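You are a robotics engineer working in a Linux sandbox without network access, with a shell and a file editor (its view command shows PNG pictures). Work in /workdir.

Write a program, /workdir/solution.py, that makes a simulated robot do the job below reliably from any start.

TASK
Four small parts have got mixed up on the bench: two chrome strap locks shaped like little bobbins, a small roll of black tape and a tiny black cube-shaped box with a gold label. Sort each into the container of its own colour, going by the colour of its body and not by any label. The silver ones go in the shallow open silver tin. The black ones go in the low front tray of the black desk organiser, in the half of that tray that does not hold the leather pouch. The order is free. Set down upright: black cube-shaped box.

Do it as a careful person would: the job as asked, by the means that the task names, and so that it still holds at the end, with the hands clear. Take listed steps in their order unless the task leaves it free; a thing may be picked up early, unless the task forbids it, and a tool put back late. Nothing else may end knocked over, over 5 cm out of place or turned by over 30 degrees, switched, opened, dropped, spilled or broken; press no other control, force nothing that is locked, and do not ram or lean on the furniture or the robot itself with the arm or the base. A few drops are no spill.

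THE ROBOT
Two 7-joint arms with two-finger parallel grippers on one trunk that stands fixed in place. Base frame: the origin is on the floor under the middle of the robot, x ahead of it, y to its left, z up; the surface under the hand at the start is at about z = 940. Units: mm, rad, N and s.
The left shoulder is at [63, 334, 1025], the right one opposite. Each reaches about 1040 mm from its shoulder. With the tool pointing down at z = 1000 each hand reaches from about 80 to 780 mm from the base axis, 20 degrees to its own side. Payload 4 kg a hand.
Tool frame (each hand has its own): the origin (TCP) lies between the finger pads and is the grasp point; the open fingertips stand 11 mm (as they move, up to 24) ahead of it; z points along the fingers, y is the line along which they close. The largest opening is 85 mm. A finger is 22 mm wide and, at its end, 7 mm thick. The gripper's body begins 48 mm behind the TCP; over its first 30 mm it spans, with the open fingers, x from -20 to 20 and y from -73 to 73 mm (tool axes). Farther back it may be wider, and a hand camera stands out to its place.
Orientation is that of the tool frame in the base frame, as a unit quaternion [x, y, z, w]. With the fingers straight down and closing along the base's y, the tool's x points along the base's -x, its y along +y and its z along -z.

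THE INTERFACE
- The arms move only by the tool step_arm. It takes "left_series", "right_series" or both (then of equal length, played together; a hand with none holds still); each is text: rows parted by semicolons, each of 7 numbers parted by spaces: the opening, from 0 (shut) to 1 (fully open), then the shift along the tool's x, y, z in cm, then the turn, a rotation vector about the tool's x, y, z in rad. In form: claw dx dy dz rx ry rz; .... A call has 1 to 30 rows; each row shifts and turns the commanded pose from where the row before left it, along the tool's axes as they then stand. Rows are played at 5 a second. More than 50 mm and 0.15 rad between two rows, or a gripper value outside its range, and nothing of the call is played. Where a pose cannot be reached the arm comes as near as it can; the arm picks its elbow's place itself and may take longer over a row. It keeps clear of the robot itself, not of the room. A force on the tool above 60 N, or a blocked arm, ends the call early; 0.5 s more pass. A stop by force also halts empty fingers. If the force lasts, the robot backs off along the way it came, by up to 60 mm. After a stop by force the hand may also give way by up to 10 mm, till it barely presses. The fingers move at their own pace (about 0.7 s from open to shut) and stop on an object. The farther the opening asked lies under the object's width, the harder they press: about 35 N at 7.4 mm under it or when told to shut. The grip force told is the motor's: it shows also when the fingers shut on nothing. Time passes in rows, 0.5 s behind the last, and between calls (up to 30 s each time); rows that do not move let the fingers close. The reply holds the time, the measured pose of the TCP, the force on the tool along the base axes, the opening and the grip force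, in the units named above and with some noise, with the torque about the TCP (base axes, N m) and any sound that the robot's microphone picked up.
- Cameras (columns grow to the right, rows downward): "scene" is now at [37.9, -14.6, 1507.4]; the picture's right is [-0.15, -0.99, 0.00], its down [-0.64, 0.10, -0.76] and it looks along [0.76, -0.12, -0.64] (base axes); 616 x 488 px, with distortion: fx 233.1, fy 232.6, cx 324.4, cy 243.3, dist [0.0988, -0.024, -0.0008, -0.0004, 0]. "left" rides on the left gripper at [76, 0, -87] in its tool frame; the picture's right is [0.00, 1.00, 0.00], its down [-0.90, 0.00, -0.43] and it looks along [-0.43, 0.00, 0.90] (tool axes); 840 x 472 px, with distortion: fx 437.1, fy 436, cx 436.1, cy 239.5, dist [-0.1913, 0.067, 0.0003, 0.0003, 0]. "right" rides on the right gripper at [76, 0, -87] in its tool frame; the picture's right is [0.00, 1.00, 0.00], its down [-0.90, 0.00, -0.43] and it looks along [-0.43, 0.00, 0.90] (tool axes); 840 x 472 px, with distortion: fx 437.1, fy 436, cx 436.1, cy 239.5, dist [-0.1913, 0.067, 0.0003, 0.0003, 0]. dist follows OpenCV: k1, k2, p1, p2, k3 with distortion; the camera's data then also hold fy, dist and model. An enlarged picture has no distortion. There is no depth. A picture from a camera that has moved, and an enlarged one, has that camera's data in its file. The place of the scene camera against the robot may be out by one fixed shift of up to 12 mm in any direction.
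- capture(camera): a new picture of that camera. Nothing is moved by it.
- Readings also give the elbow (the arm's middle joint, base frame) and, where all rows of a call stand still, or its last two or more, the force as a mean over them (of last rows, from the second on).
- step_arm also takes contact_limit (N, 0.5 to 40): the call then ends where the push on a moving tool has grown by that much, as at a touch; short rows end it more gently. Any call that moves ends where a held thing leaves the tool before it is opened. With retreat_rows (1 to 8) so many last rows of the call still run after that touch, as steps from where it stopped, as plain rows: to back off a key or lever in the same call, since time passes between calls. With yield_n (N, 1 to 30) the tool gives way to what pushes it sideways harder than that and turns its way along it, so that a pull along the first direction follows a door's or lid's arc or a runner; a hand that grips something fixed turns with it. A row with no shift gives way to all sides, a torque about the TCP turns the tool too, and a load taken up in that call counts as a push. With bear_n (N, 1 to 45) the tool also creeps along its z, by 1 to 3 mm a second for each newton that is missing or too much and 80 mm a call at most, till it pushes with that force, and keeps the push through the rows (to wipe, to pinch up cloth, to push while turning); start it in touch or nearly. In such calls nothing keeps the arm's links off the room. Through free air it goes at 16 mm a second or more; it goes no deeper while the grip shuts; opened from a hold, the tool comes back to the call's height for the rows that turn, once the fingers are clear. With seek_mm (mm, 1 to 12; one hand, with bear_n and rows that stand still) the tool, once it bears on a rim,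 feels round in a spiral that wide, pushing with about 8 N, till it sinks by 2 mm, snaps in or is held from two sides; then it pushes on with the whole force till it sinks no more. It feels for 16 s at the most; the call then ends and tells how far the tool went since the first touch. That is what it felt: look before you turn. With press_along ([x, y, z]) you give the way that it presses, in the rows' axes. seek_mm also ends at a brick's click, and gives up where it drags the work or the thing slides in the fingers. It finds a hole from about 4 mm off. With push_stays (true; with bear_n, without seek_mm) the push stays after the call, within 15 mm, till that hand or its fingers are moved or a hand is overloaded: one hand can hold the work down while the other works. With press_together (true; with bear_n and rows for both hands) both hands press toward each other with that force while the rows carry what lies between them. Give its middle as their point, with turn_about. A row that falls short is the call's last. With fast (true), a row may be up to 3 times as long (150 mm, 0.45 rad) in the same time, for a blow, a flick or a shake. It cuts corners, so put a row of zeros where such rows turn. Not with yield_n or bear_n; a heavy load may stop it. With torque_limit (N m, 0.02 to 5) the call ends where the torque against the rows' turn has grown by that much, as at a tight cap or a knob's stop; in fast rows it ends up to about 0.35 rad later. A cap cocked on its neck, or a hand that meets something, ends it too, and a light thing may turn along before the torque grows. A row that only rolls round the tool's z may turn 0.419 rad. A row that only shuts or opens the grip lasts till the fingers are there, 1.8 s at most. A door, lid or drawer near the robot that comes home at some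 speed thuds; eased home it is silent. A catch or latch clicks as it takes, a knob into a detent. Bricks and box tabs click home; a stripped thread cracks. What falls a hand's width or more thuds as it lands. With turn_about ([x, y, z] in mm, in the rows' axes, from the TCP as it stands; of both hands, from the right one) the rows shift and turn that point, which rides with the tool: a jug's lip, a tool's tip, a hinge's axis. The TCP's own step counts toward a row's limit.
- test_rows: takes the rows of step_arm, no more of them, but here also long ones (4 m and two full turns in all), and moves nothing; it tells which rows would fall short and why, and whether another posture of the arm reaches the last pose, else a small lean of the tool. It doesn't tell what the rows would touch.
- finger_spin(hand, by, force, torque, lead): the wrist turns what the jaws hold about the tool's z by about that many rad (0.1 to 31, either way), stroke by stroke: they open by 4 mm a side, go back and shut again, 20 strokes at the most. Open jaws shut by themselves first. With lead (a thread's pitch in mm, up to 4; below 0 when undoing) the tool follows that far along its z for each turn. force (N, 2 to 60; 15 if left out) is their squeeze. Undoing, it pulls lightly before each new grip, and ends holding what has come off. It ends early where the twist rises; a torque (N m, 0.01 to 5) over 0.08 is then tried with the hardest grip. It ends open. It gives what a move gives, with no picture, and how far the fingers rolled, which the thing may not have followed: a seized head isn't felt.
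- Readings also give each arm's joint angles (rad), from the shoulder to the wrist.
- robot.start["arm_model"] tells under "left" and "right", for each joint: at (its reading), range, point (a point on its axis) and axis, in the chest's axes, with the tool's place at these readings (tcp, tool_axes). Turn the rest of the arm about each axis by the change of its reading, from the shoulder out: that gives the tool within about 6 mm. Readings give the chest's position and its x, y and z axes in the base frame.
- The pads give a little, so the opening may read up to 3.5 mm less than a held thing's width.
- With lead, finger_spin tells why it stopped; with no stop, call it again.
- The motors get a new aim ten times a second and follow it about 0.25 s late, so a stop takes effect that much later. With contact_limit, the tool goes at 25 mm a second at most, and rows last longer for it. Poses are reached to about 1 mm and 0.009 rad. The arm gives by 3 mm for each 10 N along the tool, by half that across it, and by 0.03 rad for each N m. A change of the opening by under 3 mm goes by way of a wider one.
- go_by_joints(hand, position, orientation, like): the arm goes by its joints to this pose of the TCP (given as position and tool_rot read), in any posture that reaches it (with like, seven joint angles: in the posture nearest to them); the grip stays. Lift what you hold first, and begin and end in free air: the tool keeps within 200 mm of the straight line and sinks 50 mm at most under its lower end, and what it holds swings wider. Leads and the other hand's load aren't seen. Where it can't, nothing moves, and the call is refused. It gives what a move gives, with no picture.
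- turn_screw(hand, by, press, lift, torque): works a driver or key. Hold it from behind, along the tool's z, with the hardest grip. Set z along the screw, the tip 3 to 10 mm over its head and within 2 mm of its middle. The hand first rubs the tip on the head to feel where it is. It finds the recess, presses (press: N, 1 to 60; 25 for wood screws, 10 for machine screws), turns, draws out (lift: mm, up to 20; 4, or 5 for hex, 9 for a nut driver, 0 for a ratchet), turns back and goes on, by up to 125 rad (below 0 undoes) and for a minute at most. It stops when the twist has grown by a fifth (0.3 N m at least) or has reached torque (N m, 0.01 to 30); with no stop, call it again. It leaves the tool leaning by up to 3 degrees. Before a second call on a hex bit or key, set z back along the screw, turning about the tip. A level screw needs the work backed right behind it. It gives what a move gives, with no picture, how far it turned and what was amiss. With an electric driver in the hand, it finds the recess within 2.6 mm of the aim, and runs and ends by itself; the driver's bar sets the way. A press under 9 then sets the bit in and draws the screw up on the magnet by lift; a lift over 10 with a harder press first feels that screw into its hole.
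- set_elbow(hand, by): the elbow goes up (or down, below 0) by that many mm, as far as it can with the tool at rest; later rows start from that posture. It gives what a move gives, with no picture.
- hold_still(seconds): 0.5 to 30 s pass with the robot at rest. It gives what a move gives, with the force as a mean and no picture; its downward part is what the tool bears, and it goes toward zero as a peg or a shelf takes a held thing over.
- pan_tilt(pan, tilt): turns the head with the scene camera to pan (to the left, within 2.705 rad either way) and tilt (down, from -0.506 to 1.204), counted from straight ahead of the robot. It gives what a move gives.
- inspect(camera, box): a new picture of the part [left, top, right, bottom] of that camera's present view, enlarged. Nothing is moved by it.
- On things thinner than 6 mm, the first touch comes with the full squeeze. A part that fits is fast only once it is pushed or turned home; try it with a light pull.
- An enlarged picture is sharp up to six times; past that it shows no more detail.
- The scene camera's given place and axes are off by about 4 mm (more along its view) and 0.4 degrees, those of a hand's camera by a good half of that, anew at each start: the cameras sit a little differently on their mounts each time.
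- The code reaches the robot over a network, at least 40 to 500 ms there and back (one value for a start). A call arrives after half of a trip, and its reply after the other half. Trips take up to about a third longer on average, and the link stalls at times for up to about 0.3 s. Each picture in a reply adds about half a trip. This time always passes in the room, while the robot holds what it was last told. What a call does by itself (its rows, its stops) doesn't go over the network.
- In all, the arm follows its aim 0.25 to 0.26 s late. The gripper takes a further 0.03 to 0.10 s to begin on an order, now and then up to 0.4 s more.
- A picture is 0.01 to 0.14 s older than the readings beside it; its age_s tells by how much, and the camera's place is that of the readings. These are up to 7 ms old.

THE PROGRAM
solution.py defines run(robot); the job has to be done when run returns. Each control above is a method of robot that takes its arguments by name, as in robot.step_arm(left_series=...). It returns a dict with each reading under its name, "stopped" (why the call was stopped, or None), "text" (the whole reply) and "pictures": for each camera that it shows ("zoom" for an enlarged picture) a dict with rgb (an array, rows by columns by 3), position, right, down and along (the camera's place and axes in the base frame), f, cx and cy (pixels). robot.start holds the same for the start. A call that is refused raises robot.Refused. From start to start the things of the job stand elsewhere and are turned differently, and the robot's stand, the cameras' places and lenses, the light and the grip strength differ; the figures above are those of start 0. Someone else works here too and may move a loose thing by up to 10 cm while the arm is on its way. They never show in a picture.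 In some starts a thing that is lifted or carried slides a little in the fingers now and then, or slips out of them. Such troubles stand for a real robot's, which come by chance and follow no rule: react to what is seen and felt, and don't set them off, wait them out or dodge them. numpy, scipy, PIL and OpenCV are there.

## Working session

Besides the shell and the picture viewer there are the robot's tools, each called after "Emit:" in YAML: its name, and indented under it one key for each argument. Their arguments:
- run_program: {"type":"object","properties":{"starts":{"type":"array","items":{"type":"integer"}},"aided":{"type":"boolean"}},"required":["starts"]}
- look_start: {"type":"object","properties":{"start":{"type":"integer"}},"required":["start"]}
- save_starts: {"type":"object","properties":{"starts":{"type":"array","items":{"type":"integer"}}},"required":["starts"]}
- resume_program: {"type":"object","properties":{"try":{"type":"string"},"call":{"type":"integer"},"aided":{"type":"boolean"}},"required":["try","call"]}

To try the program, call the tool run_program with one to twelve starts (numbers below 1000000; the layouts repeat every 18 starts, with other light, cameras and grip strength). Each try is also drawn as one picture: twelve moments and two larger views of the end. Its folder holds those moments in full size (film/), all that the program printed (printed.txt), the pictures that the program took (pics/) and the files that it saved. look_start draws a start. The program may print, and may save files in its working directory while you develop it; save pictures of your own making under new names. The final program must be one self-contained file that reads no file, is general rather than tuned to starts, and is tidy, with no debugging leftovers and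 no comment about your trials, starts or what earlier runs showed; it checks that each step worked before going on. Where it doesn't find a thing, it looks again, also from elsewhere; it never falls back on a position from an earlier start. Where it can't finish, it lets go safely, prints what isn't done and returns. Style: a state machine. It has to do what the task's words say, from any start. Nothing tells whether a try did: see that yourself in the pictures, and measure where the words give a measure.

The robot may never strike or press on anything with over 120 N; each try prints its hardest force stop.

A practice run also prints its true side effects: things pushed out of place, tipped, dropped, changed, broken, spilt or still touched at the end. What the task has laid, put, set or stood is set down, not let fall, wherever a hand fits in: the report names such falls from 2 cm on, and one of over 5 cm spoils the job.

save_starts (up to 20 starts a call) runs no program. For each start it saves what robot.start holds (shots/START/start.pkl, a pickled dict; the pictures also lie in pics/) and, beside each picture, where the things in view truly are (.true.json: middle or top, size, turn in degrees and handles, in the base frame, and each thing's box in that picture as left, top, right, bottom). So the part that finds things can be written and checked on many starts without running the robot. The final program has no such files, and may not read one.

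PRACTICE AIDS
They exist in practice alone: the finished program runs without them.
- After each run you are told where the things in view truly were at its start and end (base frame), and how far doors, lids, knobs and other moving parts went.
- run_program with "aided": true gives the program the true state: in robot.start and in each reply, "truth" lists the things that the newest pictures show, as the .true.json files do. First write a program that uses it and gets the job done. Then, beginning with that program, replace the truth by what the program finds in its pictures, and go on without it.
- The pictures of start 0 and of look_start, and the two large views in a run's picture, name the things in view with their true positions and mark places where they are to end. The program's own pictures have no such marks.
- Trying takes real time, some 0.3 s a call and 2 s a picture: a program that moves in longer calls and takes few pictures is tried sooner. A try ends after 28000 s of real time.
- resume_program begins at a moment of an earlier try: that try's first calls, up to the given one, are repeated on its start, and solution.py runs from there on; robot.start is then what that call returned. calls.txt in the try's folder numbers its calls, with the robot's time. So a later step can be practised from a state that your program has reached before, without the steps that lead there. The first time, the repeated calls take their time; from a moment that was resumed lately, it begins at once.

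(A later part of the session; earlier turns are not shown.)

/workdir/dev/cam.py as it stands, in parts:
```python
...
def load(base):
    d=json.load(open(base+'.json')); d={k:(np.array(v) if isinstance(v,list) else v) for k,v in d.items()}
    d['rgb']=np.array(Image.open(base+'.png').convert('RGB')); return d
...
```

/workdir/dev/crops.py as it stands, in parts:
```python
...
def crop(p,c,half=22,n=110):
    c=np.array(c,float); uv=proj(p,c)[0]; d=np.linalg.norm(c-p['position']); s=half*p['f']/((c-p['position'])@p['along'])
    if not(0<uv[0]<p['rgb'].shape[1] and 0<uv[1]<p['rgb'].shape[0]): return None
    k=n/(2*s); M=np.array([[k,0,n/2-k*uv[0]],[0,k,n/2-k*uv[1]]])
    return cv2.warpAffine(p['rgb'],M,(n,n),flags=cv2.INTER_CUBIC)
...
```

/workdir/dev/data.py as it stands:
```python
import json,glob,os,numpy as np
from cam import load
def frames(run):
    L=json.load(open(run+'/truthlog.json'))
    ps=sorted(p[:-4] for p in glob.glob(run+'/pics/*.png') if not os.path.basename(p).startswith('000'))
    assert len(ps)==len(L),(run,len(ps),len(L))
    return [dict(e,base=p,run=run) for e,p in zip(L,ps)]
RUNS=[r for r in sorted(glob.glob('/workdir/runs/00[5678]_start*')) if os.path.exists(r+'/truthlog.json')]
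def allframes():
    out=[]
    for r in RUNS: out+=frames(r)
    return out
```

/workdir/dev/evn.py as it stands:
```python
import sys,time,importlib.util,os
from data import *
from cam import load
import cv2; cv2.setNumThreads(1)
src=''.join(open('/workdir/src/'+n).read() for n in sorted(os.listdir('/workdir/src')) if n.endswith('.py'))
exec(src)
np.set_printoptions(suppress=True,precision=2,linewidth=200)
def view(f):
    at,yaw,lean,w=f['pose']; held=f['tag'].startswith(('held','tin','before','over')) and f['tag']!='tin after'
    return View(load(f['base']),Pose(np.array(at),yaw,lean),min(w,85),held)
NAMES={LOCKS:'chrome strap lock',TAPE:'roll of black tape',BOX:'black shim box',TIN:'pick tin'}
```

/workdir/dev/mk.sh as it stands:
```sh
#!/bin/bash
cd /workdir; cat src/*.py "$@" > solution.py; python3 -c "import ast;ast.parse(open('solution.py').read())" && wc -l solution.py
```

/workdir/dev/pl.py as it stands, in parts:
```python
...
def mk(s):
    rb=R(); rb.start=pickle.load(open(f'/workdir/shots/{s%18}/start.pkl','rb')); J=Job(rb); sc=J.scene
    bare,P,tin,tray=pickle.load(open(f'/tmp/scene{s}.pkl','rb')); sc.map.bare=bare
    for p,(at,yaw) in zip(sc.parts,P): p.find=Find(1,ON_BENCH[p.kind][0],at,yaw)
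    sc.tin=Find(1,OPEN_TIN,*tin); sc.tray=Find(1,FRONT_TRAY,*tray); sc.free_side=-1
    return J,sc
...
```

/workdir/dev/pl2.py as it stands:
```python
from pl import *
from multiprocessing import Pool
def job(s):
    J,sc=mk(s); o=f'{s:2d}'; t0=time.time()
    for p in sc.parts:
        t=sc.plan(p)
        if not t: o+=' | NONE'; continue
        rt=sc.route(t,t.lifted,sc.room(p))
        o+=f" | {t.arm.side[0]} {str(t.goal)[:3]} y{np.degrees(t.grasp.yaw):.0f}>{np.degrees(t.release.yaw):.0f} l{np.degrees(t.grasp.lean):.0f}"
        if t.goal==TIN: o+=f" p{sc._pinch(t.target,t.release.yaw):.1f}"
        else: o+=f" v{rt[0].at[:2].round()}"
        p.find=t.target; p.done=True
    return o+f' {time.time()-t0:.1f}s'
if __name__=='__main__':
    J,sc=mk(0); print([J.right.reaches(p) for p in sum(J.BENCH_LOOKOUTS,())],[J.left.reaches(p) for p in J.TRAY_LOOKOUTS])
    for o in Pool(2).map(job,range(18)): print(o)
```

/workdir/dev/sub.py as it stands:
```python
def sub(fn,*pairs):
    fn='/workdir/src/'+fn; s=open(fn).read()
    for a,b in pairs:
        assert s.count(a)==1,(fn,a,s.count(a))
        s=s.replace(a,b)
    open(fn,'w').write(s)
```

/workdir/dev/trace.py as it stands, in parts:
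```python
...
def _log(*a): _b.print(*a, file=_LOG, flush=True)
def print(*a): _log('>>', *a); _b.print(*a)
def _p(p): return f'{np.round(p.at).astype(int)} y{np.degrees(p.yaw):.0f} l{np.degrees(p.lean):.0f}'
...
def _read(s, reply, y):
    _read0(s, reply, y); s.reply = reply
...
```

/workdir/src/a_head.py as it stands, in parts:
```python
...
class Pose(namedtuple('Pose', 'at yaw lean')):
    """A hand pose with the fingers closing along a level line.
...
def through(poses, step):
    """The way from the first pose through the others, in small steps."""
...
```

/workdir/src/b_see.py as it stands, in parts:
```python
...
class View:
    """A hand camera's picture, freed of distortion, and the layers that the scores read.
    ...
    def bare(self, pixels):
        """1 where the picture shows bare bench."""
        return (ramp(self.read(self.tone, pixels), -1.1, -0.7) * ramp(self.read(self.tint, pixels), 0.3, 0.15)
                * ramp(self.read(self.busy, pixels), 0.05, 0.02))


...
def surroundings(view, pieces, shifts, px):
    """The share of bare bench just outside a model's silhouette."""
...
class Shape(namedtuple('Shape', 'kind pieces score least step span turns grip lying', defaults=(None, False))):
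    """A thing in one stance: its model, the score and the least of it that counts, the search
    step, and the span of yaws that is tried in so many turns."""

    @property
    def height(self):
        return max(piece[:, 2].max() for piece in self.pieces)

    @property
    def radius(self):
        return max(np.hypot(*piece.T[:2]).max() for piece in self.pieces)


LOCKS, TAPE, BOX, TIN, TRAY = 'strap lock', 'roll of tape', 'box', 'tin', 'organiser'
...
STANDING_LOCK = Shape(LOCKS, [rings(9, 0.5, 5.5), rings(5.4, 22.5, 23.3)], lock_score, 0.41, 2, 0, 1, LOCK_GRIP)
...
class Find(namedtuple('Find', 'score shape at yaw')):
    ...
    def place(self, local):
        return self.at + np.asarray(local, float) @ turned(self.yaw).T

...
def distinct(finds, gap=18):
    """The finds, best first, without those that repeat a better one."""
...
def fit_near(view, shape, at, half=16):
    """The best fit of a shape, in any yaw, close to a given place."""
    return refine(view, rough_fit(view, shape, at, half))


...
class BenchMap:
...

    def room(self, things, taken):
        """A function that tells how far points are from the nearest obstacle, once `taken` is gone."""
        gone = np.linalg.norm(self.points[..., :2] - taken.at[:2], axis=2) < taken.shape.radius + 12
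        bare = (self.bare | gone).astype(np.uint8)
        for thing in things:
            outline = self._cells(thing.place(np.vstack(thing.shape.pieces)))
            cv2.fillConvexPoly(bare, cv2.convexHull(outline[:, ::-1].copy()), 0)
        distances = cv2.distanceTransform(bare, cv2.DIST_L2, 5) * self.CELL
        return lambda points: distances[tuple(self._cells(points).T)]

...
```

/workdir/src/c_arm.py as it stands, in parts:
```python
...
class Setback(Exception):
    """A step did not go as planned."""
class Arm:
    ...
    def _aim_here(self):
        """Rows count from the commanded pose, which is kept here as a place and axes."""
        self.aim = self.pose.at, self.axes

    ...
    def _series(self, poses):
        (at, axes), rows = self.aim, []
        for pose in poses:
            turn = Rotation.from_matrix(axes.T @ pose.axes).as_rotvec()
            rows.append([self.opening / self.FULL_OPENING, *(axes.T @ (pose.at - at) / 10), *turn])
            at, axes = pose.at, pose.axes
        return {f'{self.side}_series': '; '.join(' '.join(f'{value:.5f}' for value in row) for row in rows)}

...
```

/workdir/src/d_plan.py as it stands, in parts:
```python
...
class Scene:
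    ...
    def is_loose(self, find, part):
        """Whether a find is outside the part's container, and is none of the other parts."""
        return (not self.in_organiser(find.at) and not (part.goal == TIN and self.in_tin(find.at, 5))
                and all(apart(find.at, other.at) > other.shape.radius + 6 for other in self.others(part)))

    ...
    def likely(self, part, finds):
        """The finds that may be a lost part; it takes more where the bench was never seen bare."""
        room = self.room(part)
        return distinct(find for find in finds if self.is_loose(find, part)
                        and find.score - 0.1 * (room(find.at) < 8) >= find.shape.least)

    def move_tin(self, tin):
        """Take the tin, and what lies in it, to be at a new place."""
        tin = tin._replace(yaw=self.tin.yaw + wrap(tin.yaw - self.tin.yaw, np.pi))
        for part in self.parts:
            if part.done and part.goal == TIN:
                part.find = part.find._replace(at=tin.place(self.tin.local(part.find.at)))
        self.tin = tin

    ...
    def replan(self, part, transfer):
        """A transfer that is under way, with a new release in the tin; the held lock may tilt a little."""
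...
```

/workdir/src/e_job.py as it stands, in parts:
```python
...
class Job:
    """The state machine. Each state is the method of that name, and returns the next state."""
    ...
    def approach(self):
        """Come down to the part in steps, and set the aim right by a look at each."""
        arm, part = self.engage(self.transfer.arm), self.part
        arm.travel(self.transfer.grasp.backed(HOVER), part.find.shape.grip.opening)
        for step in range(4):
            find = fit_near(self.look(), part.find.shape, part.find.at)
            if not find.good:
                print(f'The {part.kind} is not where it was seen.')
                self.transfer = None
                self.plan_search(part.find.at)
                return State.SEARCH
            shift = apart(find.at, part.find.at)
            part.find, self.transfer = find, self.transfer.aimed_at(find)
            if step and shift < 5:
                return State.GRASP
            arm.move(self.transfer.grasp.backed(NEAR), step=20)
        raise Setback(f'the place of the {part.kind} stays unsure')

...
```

```bash
cd /workdir/dev; cat > tr.py <<'E'
from evn import *
import json,glob
def looks(run):
    fs=sorted(f[:-4] for f in glob.glob(f'/workdir/runs/{run}/pics/*.png') if not os.path.basename(f).startswith('000_'))
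    P=json.load(open(f'/workdir/runs/{run}/poses.json'))
    return list(zip(fs,P))
def lview(l):
    f,(at,yaw,lean,w,h)=l
    return View(load(f),Pose(np.array(at),yaw,lean),min(w,85),h)
E
python3 - <<'E'
from tr import *
from PIL import Image
L=looks('019_start14')
W=Image.new('RGB',(1260,472))
for k,i in enumerate((7,12,32)):
    v=lview(L[i-1]); f=fit_near(v,STANDING_LOCK,np.array([195,-139,940.]))
    c=fit_near(v,STANDING_LOCK._replace(score=chrome_score),np.array([195,-139,940.]))
    pieces=[c.place(p) for p in c.shape.pieces]; px=v.f/((c.at-v.eye)@v.along)
    print(i,f.score,f.at,c.score,c.at,surroundings(v,pieces,np.zeros((1,1,2)),px))
    W.paste(Image.open(L[i-1][0]+'.png').crop((210,0,630,472)),(420*k,0))
W.save('/tmp/a.png')
E
```

```text
7 0.26564970515983205 [ 198.  -139.3  940. ] 0.5444256792281142 [ 196. -137.  940.] [0.44]
12 0.32981531801789926 [ 195.5 -137.8  940. ] 0.6596306360357985 [ 195.5 -137.8  940. ] [0.5]
32 0.3928336628781274 [ 197.8 -139.   940. ] 0.5538705143620171 [ 196.4 -138.2  940. ] [0.61]
```

View /tmp/a.png

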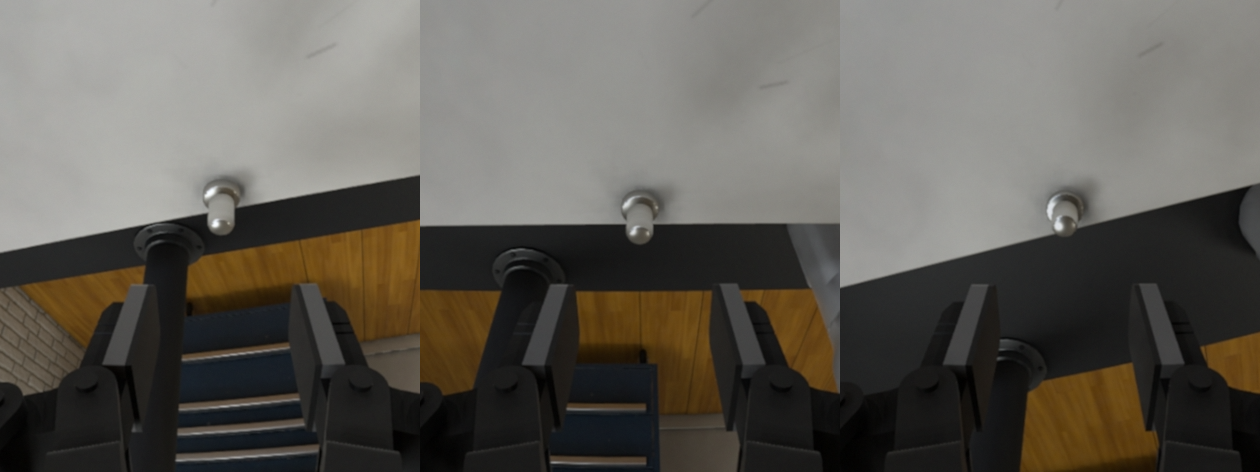

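```bash
cd /workdir/dev; python3 - <<'E'
from sub import sub
sub('b_see.py',('''    def room(self, things, taken):
''','''    @property
    def front(self):
        """The x of the bench's front edge."""
        return np.percentile(self.XS[self.bare.argmax(0)[self.bare.any(0)]], 25)

    def room(self, things, taken):
'''),("bare = (self.bare | gone).astype(np.uint8)","bare = (self.bare | gone | (self.points[..., 0] < self.front + 10)).astype(np.uint8)"))
sub('d_plan.py',('''        room = self.room(part)
        return distinct(find for find in finds if self.is_loose(find, part)
                        and find.score - 0.1 * (room(find.at) < 8) >= find.shape.least)
''','''        room, front = self.room(part), self.map.front
        return distinct(find for find in finds if self.is_loose(find, part)
                        and find.score - 0.1 * (room(find.at) < 8 or find.at[0] < front) >= find.shape.least)
'''))
sub('e_job.py',('''            if not find.good:
                print(f'The {part.kind} is not where it was seen.')
''','''            if find.score < 0.75 * find.shape.least:
                print(f'The {part.kind} is not where it was seen.')
                self.scene.failed_grasps.append((arm, self.transfer.grasp))
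'''))
E
python3 - <<'E'
from pl import *
for s in range(18):
    J,sc=mk(s); print(s, sc.map.front, round(sc.parts[3].find.at[0]), min(round(p.find.at[0]) for p in sc.parts), end=' | ')
E
echo; python3 pl2.py | cut -c1-150
```

```text
0 184.0 467 298 | 1 140.0 418 188 | 2 184.0 468 271 | 3 184.0 469 295 | 4 144.0 419 255 | 5 140.0 419 230 | 6 232.0 518 335 | 7 188.0 470 229 | 8 140.0 421 186 | 9 140.0 421 215 | 10 188.0 472 234 | 11 184.0 469 259 | 12 236.0 520 300 | 13 184.0 469 317 | 14 188.0 469 194 | 15 232.0 517 351 | 16 236.0 518 297 | 17 184.0 470 332 | 
[True, True, True, True, True, True, True, True, True] [True, True, True]
 0 | r tin y0>0 l8 p0.0 | r tin y0>0 l0 p0.0 | l org y0>-0 l14 v[621. -52.] | l org y0>-0 l14 v[697.  10.] 1.1s
 1 | r tin y-15>-15 l0 p0.1 | r tin y-15>-15 l0 p0.1 | l org y0>-0 l14 v[443. -95.] | l org y0>-0 l18 v[642. -82.] 1.0s
 2 | r tin y0>0 l8 p0.1 | r tin y-60>0 l16 p0.1 | l org y0>-0 l14 v[599. -79.] | l org y0>-0 l22 v[690. -40.] 0.7s
 3 | r tin y-45>-15 l0 p0.1 | r tin y-30>-15 l8 p0.1 | l org y-45>0 l14 v[ 494. -109.] | l org y0>0 l22 v[490. -81.] 0.9s
 4 | r tin y-30>-30 l0 p0.0 | r tin y-30>-30 l0 p0.0 | l org y30>0 l14 v[568. -89.] | l org y0>0 l18 v[ 404. -160.] 1.0s
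 5 | r tin y-15>0 l0 p0.0 | r tin y0>0 l8 p0.0 | l org y0>-0 l14 v[471. -34.] | l org y0>-0 l14 v[645.  10.] 0.9s
 6 | r tin y0>0 l16 p0.5 | r tin y0>0 l16 p0.5 | l org y0>-0 l17 v[651. -33.] | l org y1>-0 l22 v[537. -71.] 0.6s
 7 | r tin y-75>-75 l0 p0.0 | r tin y-75>-75 l0 p0.0 | l org y0>1 l14 v[ 498. -104.] | l org y0>1 l22 v[691. -79.] 0.9s
 8 | r tin y-90>-90 l0 p0.0 | r tin y-90>-90 l0 p0.0 | l org y0>0 l14 v[ 412. -131.] | l org y0>0 l14 v[ 408. -109.] 1.0s
 9 | r tin y15>30 l0 p0.0 | r tin y-150>-150 l0 p0.0 | l org y0>-0 l14 v[547. -44.] | l org y1>-0 l14 v[650.  11.] 1.6s
10 | r tin y-75>15 l16 p0.6 | r tin y15>15 l16 p0.6 | l org y0>0 l14 v[501.  -7.] | l org y0>0 l14 v[698.  99.] 0.7s
11 | r tin y-30>-30 l8 p0.5 | r tin y-30>-30 l8 p0.5 | l org y15>-0 l14 v[473. -87.] | l org y0>-0 l14 v[ 458. -109.] 0.8s
12 | r tin y-15>0 l8 p0.2 | r tin y0>0 l16 p0.2 | l org y15>0 l17 v[636. -15.] | l org y0>0 l22 v[540. -71.] 0.7s
13 | r tin y0>-15 l16 p0.4 | r tin y-285>0 l16 p0.6 | l org y0>1 l14 v[542.  10.] | l org y0>1 l14 v[698.  99.] 0.9s
14 | r tin y0>0 l0 p-0.0 | r tin y0>0 l8 p-0.0 | l org y0>0 l14 v[567. -49.] | l org y0>0 l14 v[ 455. -111.] 0.8s
15 | r tin y-30>-30 l24 p0.7 | r tin y-15>-15 l24 p0.7 | l org y-30>0 l20 v[579. -82.] | l org y0>0 l30 v[ 489. -204.] 0.4s
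16 | r tin y0>0 l24 p0.6 | r tin y-15>0 l24 p0.6 | l org y0>0 l20 v[633. -55.] | l org y0>0 l22 v[741.  11.] 0.5s
17 | r tin y-30>-30 l8 p0.1 | r tin y-30>-30 l8 p0.1 | l org y0>0 l14 v[555. -20.] | l org y0>0 l14 v[ 458. -109.] 0.9s
```

```bash
cd /workdir; cat > dev/stress.py <<'E'


# ======== development stress harness (not part of the final program)
DROP = {0: .5, 1: .5, 2: 1., 3: 1.}
FAKE_TIN = .5
_carry0, _survey0, _run0 = Job.carry, Job.survey, run
_S = {}
def _carry(s):
    k = s.scene.parts.index(s.part)
    if k in _S['drops'] and s.transfer.goal:
        _S['drops'].remove(k)
        arm = s.arm
        route = s.scene.route(s.transfer, arm.pose, s.scene.room(s.part))
        path = through([arm.pose, *route], 30)
        i = int(_S['rng'].integers(0, max(1, len(path) - 1)))
        part = path[:i + 5][:30]
        key = f'{arm.side}_series'
        rows = [r.split() for r in arm._series(part)[key].split(';')]
        for r in rows[i:i + 2]: r[0] = f'{(arm.width + 7) / 85:.4f}'
        rows += [[rows[-1][0]] + ['0'] * 6] * (len(rows) < 29) * 2
        reply = s.robot.step_arm(**{key: '; '.join(' '.join(r) for r in rows)})
        arm._read(reply, part[-1].yaw); arm._aim_here(); arm.trail += part
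        _log('FORCED DROP', s.part.kind, 'at', _p(path[i]))
        raise Setback('forced drop')
    if k < 2 and _S['tin']:
        _S['tin'] = False
        a, d = _S['rng'].uniform(0, 6.28), _S['rng'].uniform(30, 100)
        shift = np.array([np.cos(a), np.sin(a), 0]) * d
        _log('FAKE TIN SHIFT', shift.round())
        s.scene.move_tin(s.scene.tin._replace(at=s.scene.tin.at + shift, yaw=s.scene.tin.yaw + _S['rng'].uniform(-.4, .4)))
        s.transfer = s.scene.replan(s.part, s.transfer)
    return _carry0(s)
Job.carry = _carry
def run(robot):
    rng = _S['rng'] = np.random.default_rng(int(abs(robot.start['right_position'][0]) * 10))
    _S['drops'] = [k for k, p in DROP.items() if rng.random() < p]
    _S['tin'] = rng.random() < FAKE_TIN
    _run0(robot)
E
dev/mk.sh dev/trace.py dev/stress.py; cat > dev/brief.sh <<'E'
#!/bin/bash
# brief.sh run : short story of a run
grep -v "^    \(move\|swing\|grip\|look\)" /workdir/runs/$1/log.txt | grep -v "^\(CHOOSE\|APPROACH\|GRASP\|CARRY\|CHECK_TIN\|SET_DOWN\|VERIFY\|FIND_TRAY\|SURVEY\|RECOVER\)$" | sed -e 's/ tin tin .*//' -e 's/  */ /g' | cut -c1-${2:-130} | awk '{k=$1" "$2" "$3" "$4; if(k==p && $1!="->"){n++} else {if(n)print "   (x" n+1 ")"; n=0; print}; p=k}'
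E
chmod +x dev/brief.sh
```

```text
1313 solution.py
```

Emit:
run_program:
  starts: [14,1,2,5,6,12]

```text
start 14: the program ran to its end; ended at 430 s after 250 calls; force stops 0; side effects: none; picture: runs/020_start14/film.png
truly, at the start (base frame, mm): chrome strap lock middle [403.0, -239.0, 952.0], turned -163.0 degrees; pick tin middle [663.0, -77.0, 950.0], turned 0.0 degrees; chrome strap lock middle [195.0, -139.0, 952.0], turned -59.0 degrees; roll of black tape middle [373.0, -96.0, 949.0], turned -141.0 degrees; organiser front tray top [766.0, 260.0, 944.0], turned 0.0 degrees; black shim box middle [470.0, -220.0, 959.0], turned 0.0 degrees; seventh string fine tuner middle [368.0, 138.0, 1011.0], turned to -0.0 degrees (shut -900.0, open 900.0); sixth string fine tuner middle [378.0, 137.0, 1010.0], turned to -0.0 degrees (shut -900.0, open 900.0); fifth string fine tuner middle [389.0, 136.0, 1010.0], turned to -0.0 degrees (shut -900.0, open 900.0); fourth string fine tuner middle [399.0, 135.0, 1010.0], turned to -0.0 degrees (shut -900.0, open 900.0); third string fine tuner middle [410.0, 134.0, 1010.0], turned to -0.0 degrees (shut -900.0, open 900.0); second string fine tuner middle [420.0, 132.0, 1010.0], turned to -0.0 degrees (shut -900.0, open 900.0); first string fine tuner middle [431.0, 131.0, 1011.0], turned to -0.0 degrees (shut -900.0, open 900.0); floating bridge middle [401.0, 157.0, 1002.0], turned to 0.0 degrees (shut 0.0, open 11.0); tremolo arm middle [506.0, 172.0, 1040.0], turned to 0.1 degrees (shut 0.0, open -100.0); guitar volume knob middle [485.0, 164.0, 1009.0], turned to 0.0 degrees (shut 0.0, open 300.0)
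truly, at the end (base frame, mm): chrome strap lock middle [672.0, -44.0, 952.0], turned -64.0 degrees; pick tin middle [657.0, -68.0, 950.0], turned 23.0 degrees; chrome strap lock middle [640.0, -79.0, 956.0], turned -35.0 degrees; roll of black tape middle [652.0, -11.0, 949.0], turned -93.0 degrees; organiser front tray top [771.0, 258.0, 944.0], turned 1.0 degrees; black shim box middle [768.0, 239.0, 967.0], turned 1.0 degrees; high e string middle [453.0, 491.0, 1055.0], slid to -0.0 (shut 0.0, open 3.0); high b string middle [444.0, 492.0, 1055.0], slid to -0.0 (shut 0.0, open 3.0); electric guitar middle [427.0, 546.0, 1024.0], turned -4.0 degrees; third string middle [436.0, 493.0, 1055.0], slid to -0.0 (shut 0.0, open 3.0); fourth string middle [427.0, 493.0, 1055.0], slid to -0.0 (shut 0.0, open 3.0); fifth string middle [418.0, 494.0, 1055.0], slid to -0.0 (shut 0.0, open 3.0); tremolo arm middle [506.0, 172.0, 1040.0], turned to -0.0 degrees (shut 0.0, open -100.0); low e string middle [410.0, 495.0, 1055.0], slid to -0.0 (shut 0.0, open 3.0); low b string middle [401.0, 495.0, 1055.0], slid to -0.0 (shut 0.0, open 3.0); guitar volume knob middle [485.0, 164.0, 1009.0], turned to 0.0 degrees (shut 0.0, open 300.0)
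truly, parts that move: seventh string fine tuner turns from -900 (shut) to 900 (open) degrees: -0 at the start, -0 to -0 on the way, -0 at the end; sixth string fine tuner turns from -900 (shut) to 900 (open) degrees: -0 at the start, -0 to -0 on the way, -0 at the end; fifth string fine tuner turns from -900 (shut) to 900 (open) degrees: -0 at the start, -0 to -0 on the way, -0 at the end; fourth string fine tuner turns from -900 (shut) to 900 (open) degrees: -0 at the start, -0 to -0 on the way, -0 at the end; third string fine tuner turns from -900 (shut) to 900 (open) degrees: -0 at the start, -0 to -0 on the way, -0 at the end; second string fine tuner turns from -900 (shut) to 900 (open) degrees: -0 at the start, -0 to -0 on the way, -0 at the end; first string fine tuner turns from -900 (shut) to 900 (open) degrees: -0 at the start, -0 to -0 on the way, -0 at the end; floating bridge turns from 0 (shut) to 11 (open) degrees: 0 at the start, 0 to 0 on the way, 0 at the end
Setback in CARRY: forced drop
Setback in CARRY: forced drop
Setback in GRASP: the fingers missed the roll of tape
Setback in GRASP: the fingers missed the roll of tape
Setback in GRASP: the fingers missed the roll of tape
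Setback in GRASP: the fingers missed the roll of tape
Setback in SET_DOWN: the roll of tape finds no place to rest
Setback in GRASP: the fingers missed the roll of tape
Setback in GRASP: the fingers met something
Setback in CARRY: forced drop
Not done: the roll of tape was not seen in the organiser.

start 1: the program ran to its end; ended at 780 s after 408 calls; force stops 0; side effects: none; picture: runs/020_start1/film.png
truly, at the start (base frame, mm): chrome strap lock middle [261.0, -125.0, 952.0], turned -92.0 degrees; pick tin middle [521.0, -92.0, 950.0], turned 169.0 degrees; chrome strap lock middle [190.0, -331.0, 952.0], turned 22.0 degrees; roll of black tape middle [332.0, -137.0, 949.0], turned 100.0 degrees; organiser front tray top [716.0, 210.0, 944.0], turned 0.0 degrees; black shim box middle [420.0, -270.0, 959.0], turned 0.0 degrees; tremolo arm middle [456.0, 122.0, 1040.0], turned to 0.1 degrees (shut 0.0, open -100.0); guitar tone knob middle [469.0, 68.0, 1004.0], turned to 300.0 degrees (shut 0.0, open 300.0); guitar volume knob middle [435.0, 114.0, 1009.0], turned to 0.0 degrees (shut 0.0, open 300.0); first string fine tuner middle [381.0, 81.0, 1011.0], turned to -0.0 degrees (shut -900.0, open 900.0); pickup switch middle [463.0, 142.0, 1014.0], turned to 30.0 degrees (shut -30.0, open 30.0); second string fine tuner middle [370.0, 82.0, 1010.0], turned to -0.0 degrees (shut -900.0, open 900.0); third string fine tuner middle [360.0, 84.0, 1010.0], turned to -0.0 degrees (shut -900.0, open 900.0); fourth string fine tuner middle [349.0, 85.0, 1010.0], turned to -0.0 degrees (shut -900.0, open 900.0); fifth string fine tuner middle [339.0, 86.0, 1010.0], turned to -0.0 degrees (shut -900.0, open 900.0); floating bridge middle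 [351.0, 107.0, 1002.0], turned to 0.0 degrees (shut 0.0, open 11.0)
truly, at the end (base frame, mm): chrome strap lock middle [503.0, -91.0, 956.0], turned -91.0 degrees; pick tin middle [521.0, -92.0, 950.0], turned 169.0 degrees; chrome strap lock middle [536.0, -96.0, 956.0], turned 23.0 degrees; roll of black tape middle [487.0, -45.0, 964.0], turned 102.0 degrees; organiser front tray top [716.0, 210.0, 944.0], turned 0.0 degrees; black shim box middle [716.0, 189.0, 967.0], turned 0.0 degrees; high e string middle [403.0, 441.0, 1055.0], slid to -0.0 (shut 0.0, open 3.0); high b string middle [394.0, 442.0, 1055.0], slid to -0.0 (shut 0.0, open 3.0); third string middle [386.0, 443.0, 1055.0], slid to -0.0 (shut 0.0, open 3.0); fourth string middle [377.0, 443.0, 1055.0], slid to -0.0 (shut 0.0, open 3.0); fifth string middle [368.0, 444.0, 1055.0], slid to -0.0 (shut 0.0, open 3.0); low e string middle [360.0, 444.0, 1055.0], slid to -0.0 (shut 0.0, open 3.0); low b string middle [351.0, 445.0, 1055.0], slid to -0.0 (shut 0.0, open 3.0); electric guitar middle [377.0, 496.0, 1024.0], turned -4.0 degrees; tremolo arm middle [456.0, 122.0, 1040.0], turned to 0.1 degrees (shut 0.0, open -100.0); pickup switch middle [463.0, 142.0, 1014.0], turned to 30.0 degrees (shut -30.0, open 30.0)
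truly, parts that move: tremolo arm turns from 0 (shut) to -100 (open) degrees: 0.1 at the start, 0.1 to 0.1 on the way, 0.1 at the end; guitar tone knob turns from 0 (shut) to 300 (open) degrees: 300 at the start, 300 to 300 on the way, 300 at the end; guitar volume knob turns from 0 (shut) to 300 (open) degrees: 0 at the start, 0 to 0 on the way, 0 at the end; first string fine tuner turns from -900 (shut) to 900 (open) degrees: -0 at the start, -0 to -0 on the way, -0 at the end; pickup switch turns from -30 (shut) to 30 (open) degrees: 30 at the start, 30 to 30 on the way, 30 at the end; second string fine tuner turns from -900 (shut) to 900 (open) degrees: -0 at the start, -0 to -0 on the way, -0 at the end; third string fine tuner turns from -900 (shut) to 900 (open) degrees: -0 at the start, -0 to -0 on the way, -0 at the end; fourth string fine tuner turns from -900 (shut) to 900 (open) degrees: -0 at the start, -0 to -0 on the way, -0 at the end
Setback in CARRY: forced drop
The roll of tape is not where it was seen.
The roll of tape is not where it was seen.
The roll of tape is not where it was seen.
The roll of tape is not where it was seen.
The roll of tape is not where it was seen.
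The roll of tape is not where it was seen.
The roll of tape is not where it was seen.
Setback in CARRY: forced drop
Not done: the roll of tape was not seen in the organiser.

start 2: the program ran to its end; ended at 736 s after 427 calls; force stops 0; side effects: none; picture: runs/020_start2/film.png
truly, at the start (base frame, mm): chrome strap lock middle [344.0, -217.0, 952.0], turned 41.0 degrees; pick tin middle [711.0, -129.0, 950.0], turned -175.0 degrees; chrome strap lock middle [336.0, -294.0, 952.0], turned -134.0 degrees; roll of black tape middle [274.0, -268.0, 949.0], turned 111.0 degrees; organiser front tray top [766.0, 210.0, 944.0], turned 0.0 degrees; black shim box middle [470.0, -270.0, 959.0], turned 0.0 degrees; tremolo arm middle [506.0, 122.0, 1040.0], turned to 0.1 degrees (shut 0.0, open -100.0); first string fine tuner middle [431.0, 81.0, 1011.0], turned to -0.0 degrees (shut -900.0, open 900.0); second string fine tuner middle [420.0, 82.0, 1010.0], turned to -0.0 degrees (shut -900.0, open 900.0); third string fine tuner middle [410.0, 84.0, 1010.0], turned to -0.0 degrees (shut -900.0, open 900.0); fourth string fine tuner middle [399.0, 85.0, 1010.0], turned to -0.0 degrees (shut -900.0, open 900.0); guitar tone knob middle [519.0, 68.0, 1004.0], turned to 300.0 degrees (shut 0.0, open 300.0); fifth string fine tuner middle [389.0, 86.0, 1010.0], turned to -0.0 degrees (shut -900.0, open 900.0); guitar volume knob middle [485.0, 114.0, 1009.0], turned to 0.0 degrees (shut 0.0, open 300.0); sixth string fine tuner middle [378.0, 87.0, 1010.0], turned to -0.0 degrees (shut -900.0, open 900.0); seventh string fine tuner middle [368.0, 88.0, 1011.0], turned to -0.0 degrees (shut -900.0, open 900.0)
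truly, at the end (base frame, mm): chrome strap lock middle [700.0, -131.0, 952.0], turned -81.0 degrees; pick tin middle [711.0, -128.0, 950.0], turned -175.0 degrees; chrome strap lock middle [551.0, -124.0, 948.0], turned 61.0 degrees; roll of black tape middle [764.0, 250.0, 957.0], turned 48.0 degrees; organiser front tray top [766.0, 210.0, 944.0], turned 0.0 degrees; black shim box middle [770.0, 193.0, 967.0], turned 0.0 degrees; high e string middle [453.0, 441.0, 1055.0], slid to -0.0 (shut 0.0, open 3.0); high b string middle [444.0, 442.0, 1055.0], slid to -0.0 (shut 0.0, open 3.0); third string middle [436.0, 443.0, 1055.0], slid to -0.0 (shut 0.0, open 3.0); fourth string middle [427.0, 443.0, 1055.0], slid to -0.0 (shut 0.0, open 3.0); fifth string middle [418.0, 444.0, 1055.0], slid to -0.0 (shut 0.0, open 3.0); low e string middle [410.0, 444.0, 1055.0], slid to -0.0 (shut 0.0, open 3.0); low b string middle [401.0, 445.0, 1055.0], slid to -0.0 (shut 0.0, open 3.0); electric guitar middle [427.0, 496.0, 1024.0], turned -4.0 degrees; tremolo arm middle [506.0, 122.0, 1040.0], turned to 0.1 degrees (shut 0.0, open -100.0); pickup switch middle [513.0, 142.0, 1014.0], turned to 30.0 degrees (shut -30.0, open 30.0)
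truly, parts that move: tremolo arm turns from 0 (shut) to -100 (open) degrees: 0.1 at the start, 0.1 to 0.1 on the way, 0.1 at the end; first string fine tuner turns from -900 (shut) to 900 (open) degrees: -0 at the start, -0 to -0 on the way, -0 at the end; second string fine tuner turns from -900 (shut) to 900 (open) degrees: -0 at the start, -0 to -0 on the way, -0 at the end; third string fine tuner turns from -900 (shut) to 900 (open) degrees: -0 at the start, -0 to -0 on the way, -0 at the end; fourth string fine tuner turns from -900 (shut) to 900 (open) degrees: -0 at the start, -0 to -0 on the way, -0 at the end; guitar tone knob turns from 0 (shut) to 300 (open) degrees: 300 at the start, 300 to 300 on the way, 300 at the end; fifth string fine tuner turns from -900 (shut) to 900 (open) degrees: -0 at the start, -0 to -0 on the way, -0 at the end; guitar volume knob turns from 0 (shut) to 300 (open) degrees: 0 at the start, 0 to 0 on the way, 0 at the end
Setback in CARRY: forced drop
Setback in GRASP: the fingers missed the strap lock
Setback in GRASP: the fingers missed the strap lock
The strap lock is not where it was seen.
The strap lock is not where it was seen.
The strap lock is not where it was seen.
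The strap lock does not show in the tin.
Setback in SET_DOWN: the strap lock finds no place to rest
Setback in CARRY: stopped in row 8 (right hand): the held thing left the tool; the commanded pose is now the measured one
Setback in GRASP: the fingers missed the strap lock
Setback in SET_DOWN: the strap lock finds no place to rest
Setback in CARRY: stopped in row 14 (right hand): the held thing left the tool; the commanded pose is now the measured one
Setback in GRASP: the fingers met something
Setback in GRASP: the fingers met something
Setback in GRASP: the fingers met something
Setback in CARRY: forced drop
Setback in CARRY: forced drop
Not done: the strap lock was not seen in the tin.
Not done: the strap lock was not seen in the tin.

start 5: the program ran to its end; ended at 286 s after 176 calls; force stops 0; side effects: nut shim tipped; picture: runs/020_start5/film.png
truly, at the start (base frame, mm): chrome strap lock middle [495.0, -188.0, 952.0], turned -95.0 degrees; pick tin middle [655.0, -64.0, 950.0], turned -1.0 degrees; chrome strap lock middle [337.0, -290.0, 952.0], turned 140.0 degrees; roll of black tape middle [232.0, -307.0, 949.0], turned 30.0 degrees; organiser front tray top [716.0, 260.0, 944.0], turned 0.0 degrees; black shim box middle [420.0, -220.0, 959.0], turned 0.0 degrees; first string fine tuner middle [381.0, 131.0, 1011.0], turned to -0.0 degrees (shut -900.0, open 900.0); second string fine tuner middle [370.0, 132.0, 1010.0], turned to -0.0 degrees (shut -900.0, open 900.0); third string fine tuner middle [360.0, 134.0, 1010.0], turned to -0.0 degrees (shut -900.0, open 900.0); fourth string fine tuner middle [349.0, 135.0, 1010.0], turned to -0.0 degrees (shut -900.0, open 900.0); fifth string fine tuner middle [339.0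, 136.0, 1010.0], turned to -0.0 degrees (shut -900.0, open 900.0); sixth string fine tuner middle [328.0, 137.0, 1010.0], turned to -0.0 degrees (shut -900.0, open 900.0); seventh string fine tuner middle [318.0, 138.0, 1011.0], turned to -0.0 degrees (shut -900.0, open 900.0); tremolo arm middle [456.0, 172.0, 1040.0], turned to 0.1 degrees (shut 0.0, open -100.0); floating bridge middle [351.0, 157.0, 1002.0], turned to 0.0 degrees (shut 0.0, open 11.0); guitar volume knob middle [435.0, 164.0, 1009.0], turned to 0.0 degrees (shut 0.0, open 300.0)
truly, at the end (base frame, mm): chrome strap lock middle [636.0, -64.0, 956.0], turned -79.0 degrees; pick tin middle [655.0, -64.0, 950.0], turned -1.0 degrees; chrome strap lock middle [673.0, -65.0, 956.0], turned 139.0 degrees; roll of black tape middle [715.0, 300.0, 957.0], turned -10.0 degrees; organiser front tray top [716.0, 260.0, 944.0], turned 0.0 degrees; black shim box middle [360.0, -110.0, 959.0], turned 165.0 degrees; black shim box lid middle [360.0, -110.0, 981.0], turned 165.0 degrees; pale green cloth middle [242.0, 41.0, 949.0], its own corners [[254.0, 79.0, 945.0], [290.0, 48.0, 965.0], [234.0, -10.0, 943.0], [190.0, 36.0, 946.0]], 98% lying open; ribbed cream cloth middle [349.0, 28.0, 949.0], its own corners [[290.0, 70.0, 956.0], [428.0, 36.0, 947.0], [406.0, -26.0, 945.0], [270.0, 25.0, 946.0]], 92% lying open; strap button screw middle [343.0, 56.0, 965.0], turned to 0.0 degrees (shut 0.0, open 720.0); strap button middle [343.0, 58.0, 966.0], turned to -0.0 degrees (shut 0.0, open 360.0); tremolo arm middle [456.0, 172.0, 1040.0], turned to 0.1 degrees (shut 0.0, open -100.0); high e string middle [403.0, 491.0, 1055.0], slid to -0.0 (shut 0.0, open 3.0); high b string middle [394.0, 492.0,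 1055.0], slid to -0.0 (shut 0.0, open 3.0); pickup switch middle [463.0, 192.0, 1014.0], turned to 30.0 degrees (shut -30.0, open 30.0); seventh string fine tuner middle [318.0, 138.0, 1011.0], turned to -0.0 degrees (shut -900.0, open 900.0)
truly, parts that move: first string fine tuner turns from -900 (shut) to 900 (open) degrees: -0 at the start, -0 to -0 on the way, -0 at the end; second string fine tuner turns from -900 (shut) to 900 (open) degrees: -0 at the start, -0 to -0 on the way, -0 at the end; third string fine tuner turns from -900 (shut) to 900 (open) degrees: -0 at the start, -0 to -0 on the way, -0 at the end; fourth string fine tuner turns from -900 (shut) to 900 (open) degrees: -0 at the start, -0 to -0 on the way, -0 at the end; fifth string fine tuner turns from -900 (shut) to 900 (open) degrees: -0 at the start, -0 to -0 on the way, -0 at the end; sixth string fine tuner turns from -900 (shut) to 900 (open) degrees: -0 at the start, -0 to -0 on the way, -0 at the end; seventh string fine tuner turns from -900 (shut) to 900 (open) degrees: -0 at the start, -0 to -0 on the way, -0 at the end; tremolo arm turns from 0 (shut) to -100 (open) degrees: 0.1 at the start, 0.1 to 0.1 on the way, 0.1 at the end
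Setback in APPROACH: the left arm fell short
Setback in CARRY: forced drop
Setback in CARRY: forced drop
Setback in APPROACH: the right arm fell short
Setback in RECOVER: the right arm fell short
Setback in RECOVER: the right arm fell short
Setback in RECOVER: the right arm fell short
Setback in RECOVER: the right arm fell short
Setback in RECOVER: the right arm fell short
Setback in RECOVER: the right arm fell short
Setback in RECOVER: the right arm fell short
Setback in RECOVER: the right arm fell short
Setback in RECOVER: the right arm fell short
Setback in RECOVER: the right arm fell short
Setback in RECOVER: the right arm fell short
Setback in RECOVER: the right arm fell short
Setback in RECOVER: the right arm fell short
Setback in RECOVER: the right arm fell short
Setback in RECOVER: the right arm fell short
Setback in RECOVER: the right arm fell short
Setback in FINISH: the right arm fell short
Not done: the box was not seen in the organiser.

start 6: the program ran to its end; ended at 861 s after 426 calls; force stops 0; side effects: tremolo arm was changed; picture: runs/020_start6/film.png
truly, at the start (base frame, mm): chrome strap lock middle [381.0, -58.0, 952.0], turned 82.0 degrees; pick tin middle [723.0, -59.0, 950.0], turned 34.0 degrees; chrome strap lock middle [463.0, -182.0, 952.0], turned 125.0 degrees; roll of black tape middle [338.0, -144.0, 949.0], turned 162.0 degrees; black shim box middle [520.0, -220.0, 959.0], turned 0.0 degrees; seventh string fine tuner middle [418.0, 138.0, 1011.0], turned to -0.0 degrees (shut -900.0, open 900.0); sixth string fine tuner middle [428.0, 137.0, 1010.0], turned to -0.0 degrees (shut -900.0, open 900.0); fifth string fine tuner middle [439.0, 136.0, 1010.0], turned to -0.0 degrees (shut -900.0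, open 900.0); fourth string fine tuner middle [449.0, 135.0, 1010.0], turned to -0.0 degrees (shut -900.0, open 900.0); third string fine tuner middle [460.0, 134.0, 1010.0], turned to -0.0 degrees (shut -900.0, open 900.0); second string fine tuner middle [470.0, 132.0, 1010.0], turned to -0.0 degrees (shut -900.0, open 900.0); floating bridge middle [451.0, 157.0, 1002.0], turned to 0.0 degrees (shut 0.0, open 11.0); first string fine tuner middle [481.0, 131.0, 1011.0], turned to -0.0 degrees (shut -900.0, open 900.0); strap button middle [443.0, 58.0, 966.0], turned to -0.0 degrees (shut 0.0, open 360.0); pale green cloth middle [342.0, 41.0, 949.0], its own corners [[354.0, 79.0, 945.0], [390.0, 48.0, 965.0], [334.0, -10.0, 943.0], [290.0, 36.0, 946.0]], 98% lying open; guitar volume knob middle [535.0, 164.0, 1009.0], turned to 0.0 degrees (shut 0.0, open 300.0)
truly, at the end (base frame, mm): chrome strap lock middle [708.0, -68.0, 956.0], turned -143.0 degrees; pick tin middle [723.0, -59.0, 950.0], turned 34.0 degrees; chrome strap lock middle [581.0, -2.0, 948.0], turned -24.0 degrees; roll of black tape middle [815.0, 296.0, 957.0], turned 176.0 degrees; organiser front tray top [816.0, 260.0, 944.0], turned 0.0 degrees; black shim box middle [751.0, 196.0, 968.0], turned -5.0 degrees; electric guitar middle [477.0, 546.0, 1024.0], turned -4.0 degrees; third string middle [486.0, 493.0, 1055.0], slid to -0.0 (shut 0.0, open 3.0); high b string middle [494.0, 492.0, 1055.0], slid to -0.0 (shut 0.0, open 3.0); fourth string middle [477.0, 493.0, 1055.0], slid to -0.0 (shut 0.0, open 3.0); high e string middle [503.0, 491.0, 1055.0], slid to -0.0 (shut 0.0, open 3.0); fifth string middle [468.0, 494.0, 1055.0], slid to -0.0 (shut 0.0, open 3.0); low e string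 middle [460.0, 495.0, 1055.0], slid to -0.0 (shut 0.0, open 3.0); low b string middle [451.0, 495.0, 1055.0], slid to -0.0 (shut 0.0, open 3.0); tremolo arm middle [548.0, 189.0, 1042.0], turned to 15.7 degrees (shut 0.0, open -100.0); guitar volume knob middle [535.0, 164.0, 1009.0], turned to 0.0 degrees (shut 0.0, open 300.0)
truly, parts that move: seventh string fine tuner turns from -900 (shut) to 900 (open) degrees: -0 at the start, -0 to -0 on the way, -0 at the end; sixth string fine tuner turns from -900 (shut) to 900 (open) degrees: -0 at the start, -0 to -0 on the way, -0 at the end; fifth string fine tuner turns from -900 (shut) to 900 (open) degrees: -0 at the start, -0 to -0 on the way, -0 at the end; fourth string fine tuner turns from -900 (shut) to 900 (open) degrees: -0 at the start, -0 to -0 on the way, -0 at the end; third string fine tuner turns from -900 (shut) to 900 (open) degrees: -0 at the start, -0 to -0 on the way, -0 at the end; second string fine tuner turns from -900 (shut) to 900 (open) degrees: -0 at the start, -0 to -0 on the way, -0 at the end; floating bridge turns from 0 (shut) to 11 (open) degrees: 0 at the start, 0 to 0.4 on the way, 0 at the end; first string fine tuner turns from -900 (shut) to 900 (open) degrees: -0 at the start, -0 to -0 on the way, -0 at the end
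Setback in CARRY: forced drop
Setback in GRASP: the fingers met something
Setback in GRASP: the fingers met something
Setback in GRASP: the fingers met something
Setback in CARRY: there is no way within reach
The strap lock is not where it was seen.
Setback in GRASP: the fingers missed the strap lock
Setback in APPROACH: the place of the strap lock stays unsure
Setback in CARRY: forced drop
The strap lock is not where it was seen.
The strap lock is not where it was seen.
The strap lock is not where it was seen.
The strap lock is not where it was seen.
The strap lock is not where it was seen.
Setback in CARRY: forced drop
Setback in CARRY: forced drop
Not done: the strap lock was not seen in the tin.
Not done: the box was not seen in the organiser.

start 12: the program ran to its end; ended at 226 s after 132 calls; force stops 0; side effects: none; picture: runs/020_start12/film.png
truly, at the start (base frame, mm): chrome strap lock middle [302.0, -96.0, 952.0], turned 20.0 degrees; pick tin middle [699.0, -64.0, 950.0], turned 11.0 degrees; chrome strap lock middle [366.0, -86.0, 952.0], turned 25.0 degrees; roll of black tape middle [300.0, -181.0, 949.0], turned -89.0 degrees; black shim box middle [520.0, -220.0, 959.0], turned 0.0 degrees; seventh string fine tuner middle [418.0, 138.0, 1011.0], turned to -0.0 degrees (shut -900.0, open 900.0); sixth string fine tuner middle [428.0, 137.0, 1010.0], turned to -0.0 degrees (shut -900.0, open 900.0); fifth string fine tuner middle [439.0, 136.0, 1010.0], turned to -0.0 degrees (shut -900.0, open 900.0); fourth string fine tuner middle [449.0, 135.0, 1010.0], turned to -0.0 degrees (shut -900.0, open 900.0); third string fine tuner middle [460.0, 134.0, 1010.0], turned to -0.0 degrees (shut -900.0, open 900.0);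 second string fine tuner middle [470.0, 132.0, 1010.0], turned to -0.0 degrees (shut -900.0, open 900.0); first string fine tuner middle [481.0, 131.0, 1011.0], turned to -0.0 degrees (shut -900.0, open 900.0); floating bridge middle [451.0, 157.0, 1002.0], turned to 0.0 degrees (shut 0.0, open 11.0); strap button middle [443.0, 58.0, 966.0], turned to -0.0 degrees (shut 0.0, open 360.0); strap button screw middle [443.0, 56.0, 965.0], turned to 0.0 degrees (shut 0.0, open 720.0); pale green cloth middle [342.0, 41.0, 949.0], its own corners [[354.0, 79.0, 945.0], [390.0, 48.0, 965.0], [334.0, -10.0, 943.0], [290.0, 36.0, 946.0]], 98% lying open
truly, at the end (base frame, mm): chrome strap lock middle [683.0, -66.0, 956.0], turned -5.0 degrees; pick tin middle [699.0, -64.0, 950.0], turned 11.0 degrees; chrome strap lock middle [716.0, -60.0, 956.0], turned 24.0 degrees; roll of black tape middle [815.0, 297.0, 957.0], turned -102.0 degrees; organiser front tray top [816.0, 260.0, 944.0], turned 0.0 degrees; black shim box middle [814.0, 239.0, 967.0], turned 1.0 degrees; electric guitar middle [477.0, 546.0, 1024.0], turned -4.0 degrees; high b string middle [494.0, 492.0, 1055.0], slid to -0.0 (shut 0.0, open 3.0); third string middle [486.0, 493.0, 1055.0], slid to -0.0 (shut 0.0, open 3.0); high e string middle [503.0, 491.0, 1055.0], slid to -0.0 (shut 0.0, open 3.0); fourth string middle [477.0, 493.0, 1055.0], slid to -0.0 (shut 0.0, open 3.0); fifth string middle [468.0, 494.0, 1055.0], slid to -0.0 (shut 0.0, open 3.0); low e string middle [460.0, 494.0, 1055.0], slid to -0.0 (shut 0.0, open 3.0); low b string middle [451.0, 495.0, 1055.0], slid to -0.0 (shut 0.0, open 3.0); tremolo arm middle [556.0, 172.0, 1040.0], turned to 0.1 degrees (shut 0.0, open -100.0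); guitar volume knob middle [535.0, 164.0, 1009.0], turned to 0.0 degrees (shut 0.0, open 300.0)
truly, parts that move: seventh string fine tuner turns from -900 (shut) to 900 (open) degrees: -0 at the start, -0 to -0 on the way, -0 at the end; sixth string fine tuner turns from -900 (shut) to 900 (open) degrees: -0 at the start, -0 to -0 on the way, -0 at the end; fifth string fine tuner turns from -900 (shut) to 900 (open) degrees: -0 at the start, -0 to -0 on the way, -0 at the end; fourth string fine tuner turns from -900 (shut) to 900 (open) degrees: -0 at the start, -0 to -0 on the way, -0 at the end; third string fine tuner turns from -900 (shut) to 900 (open) degrees: -0 at the start, -0 to -0 on the way, -0 at the end; second string fine tuner turns from -900 (shut) to 900 (open) degrees: -0 at the start, -0 to -0 on the way, -0 at the end; first string fine tuner turns from -900 (shut) to 900 (open) degrees: -0 at the start, -0 to -0 on the way, -0 at the end; floating bridge turns from 0 (shut) to 11 (open) degrees: 0 at the start, 0 to 0 on the way, 0 at the end
The strap lock is not where it was seen.
Setback in CARRY: forced drop
Setback in CARRY: forced drop
All four parts are in their containers.
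```

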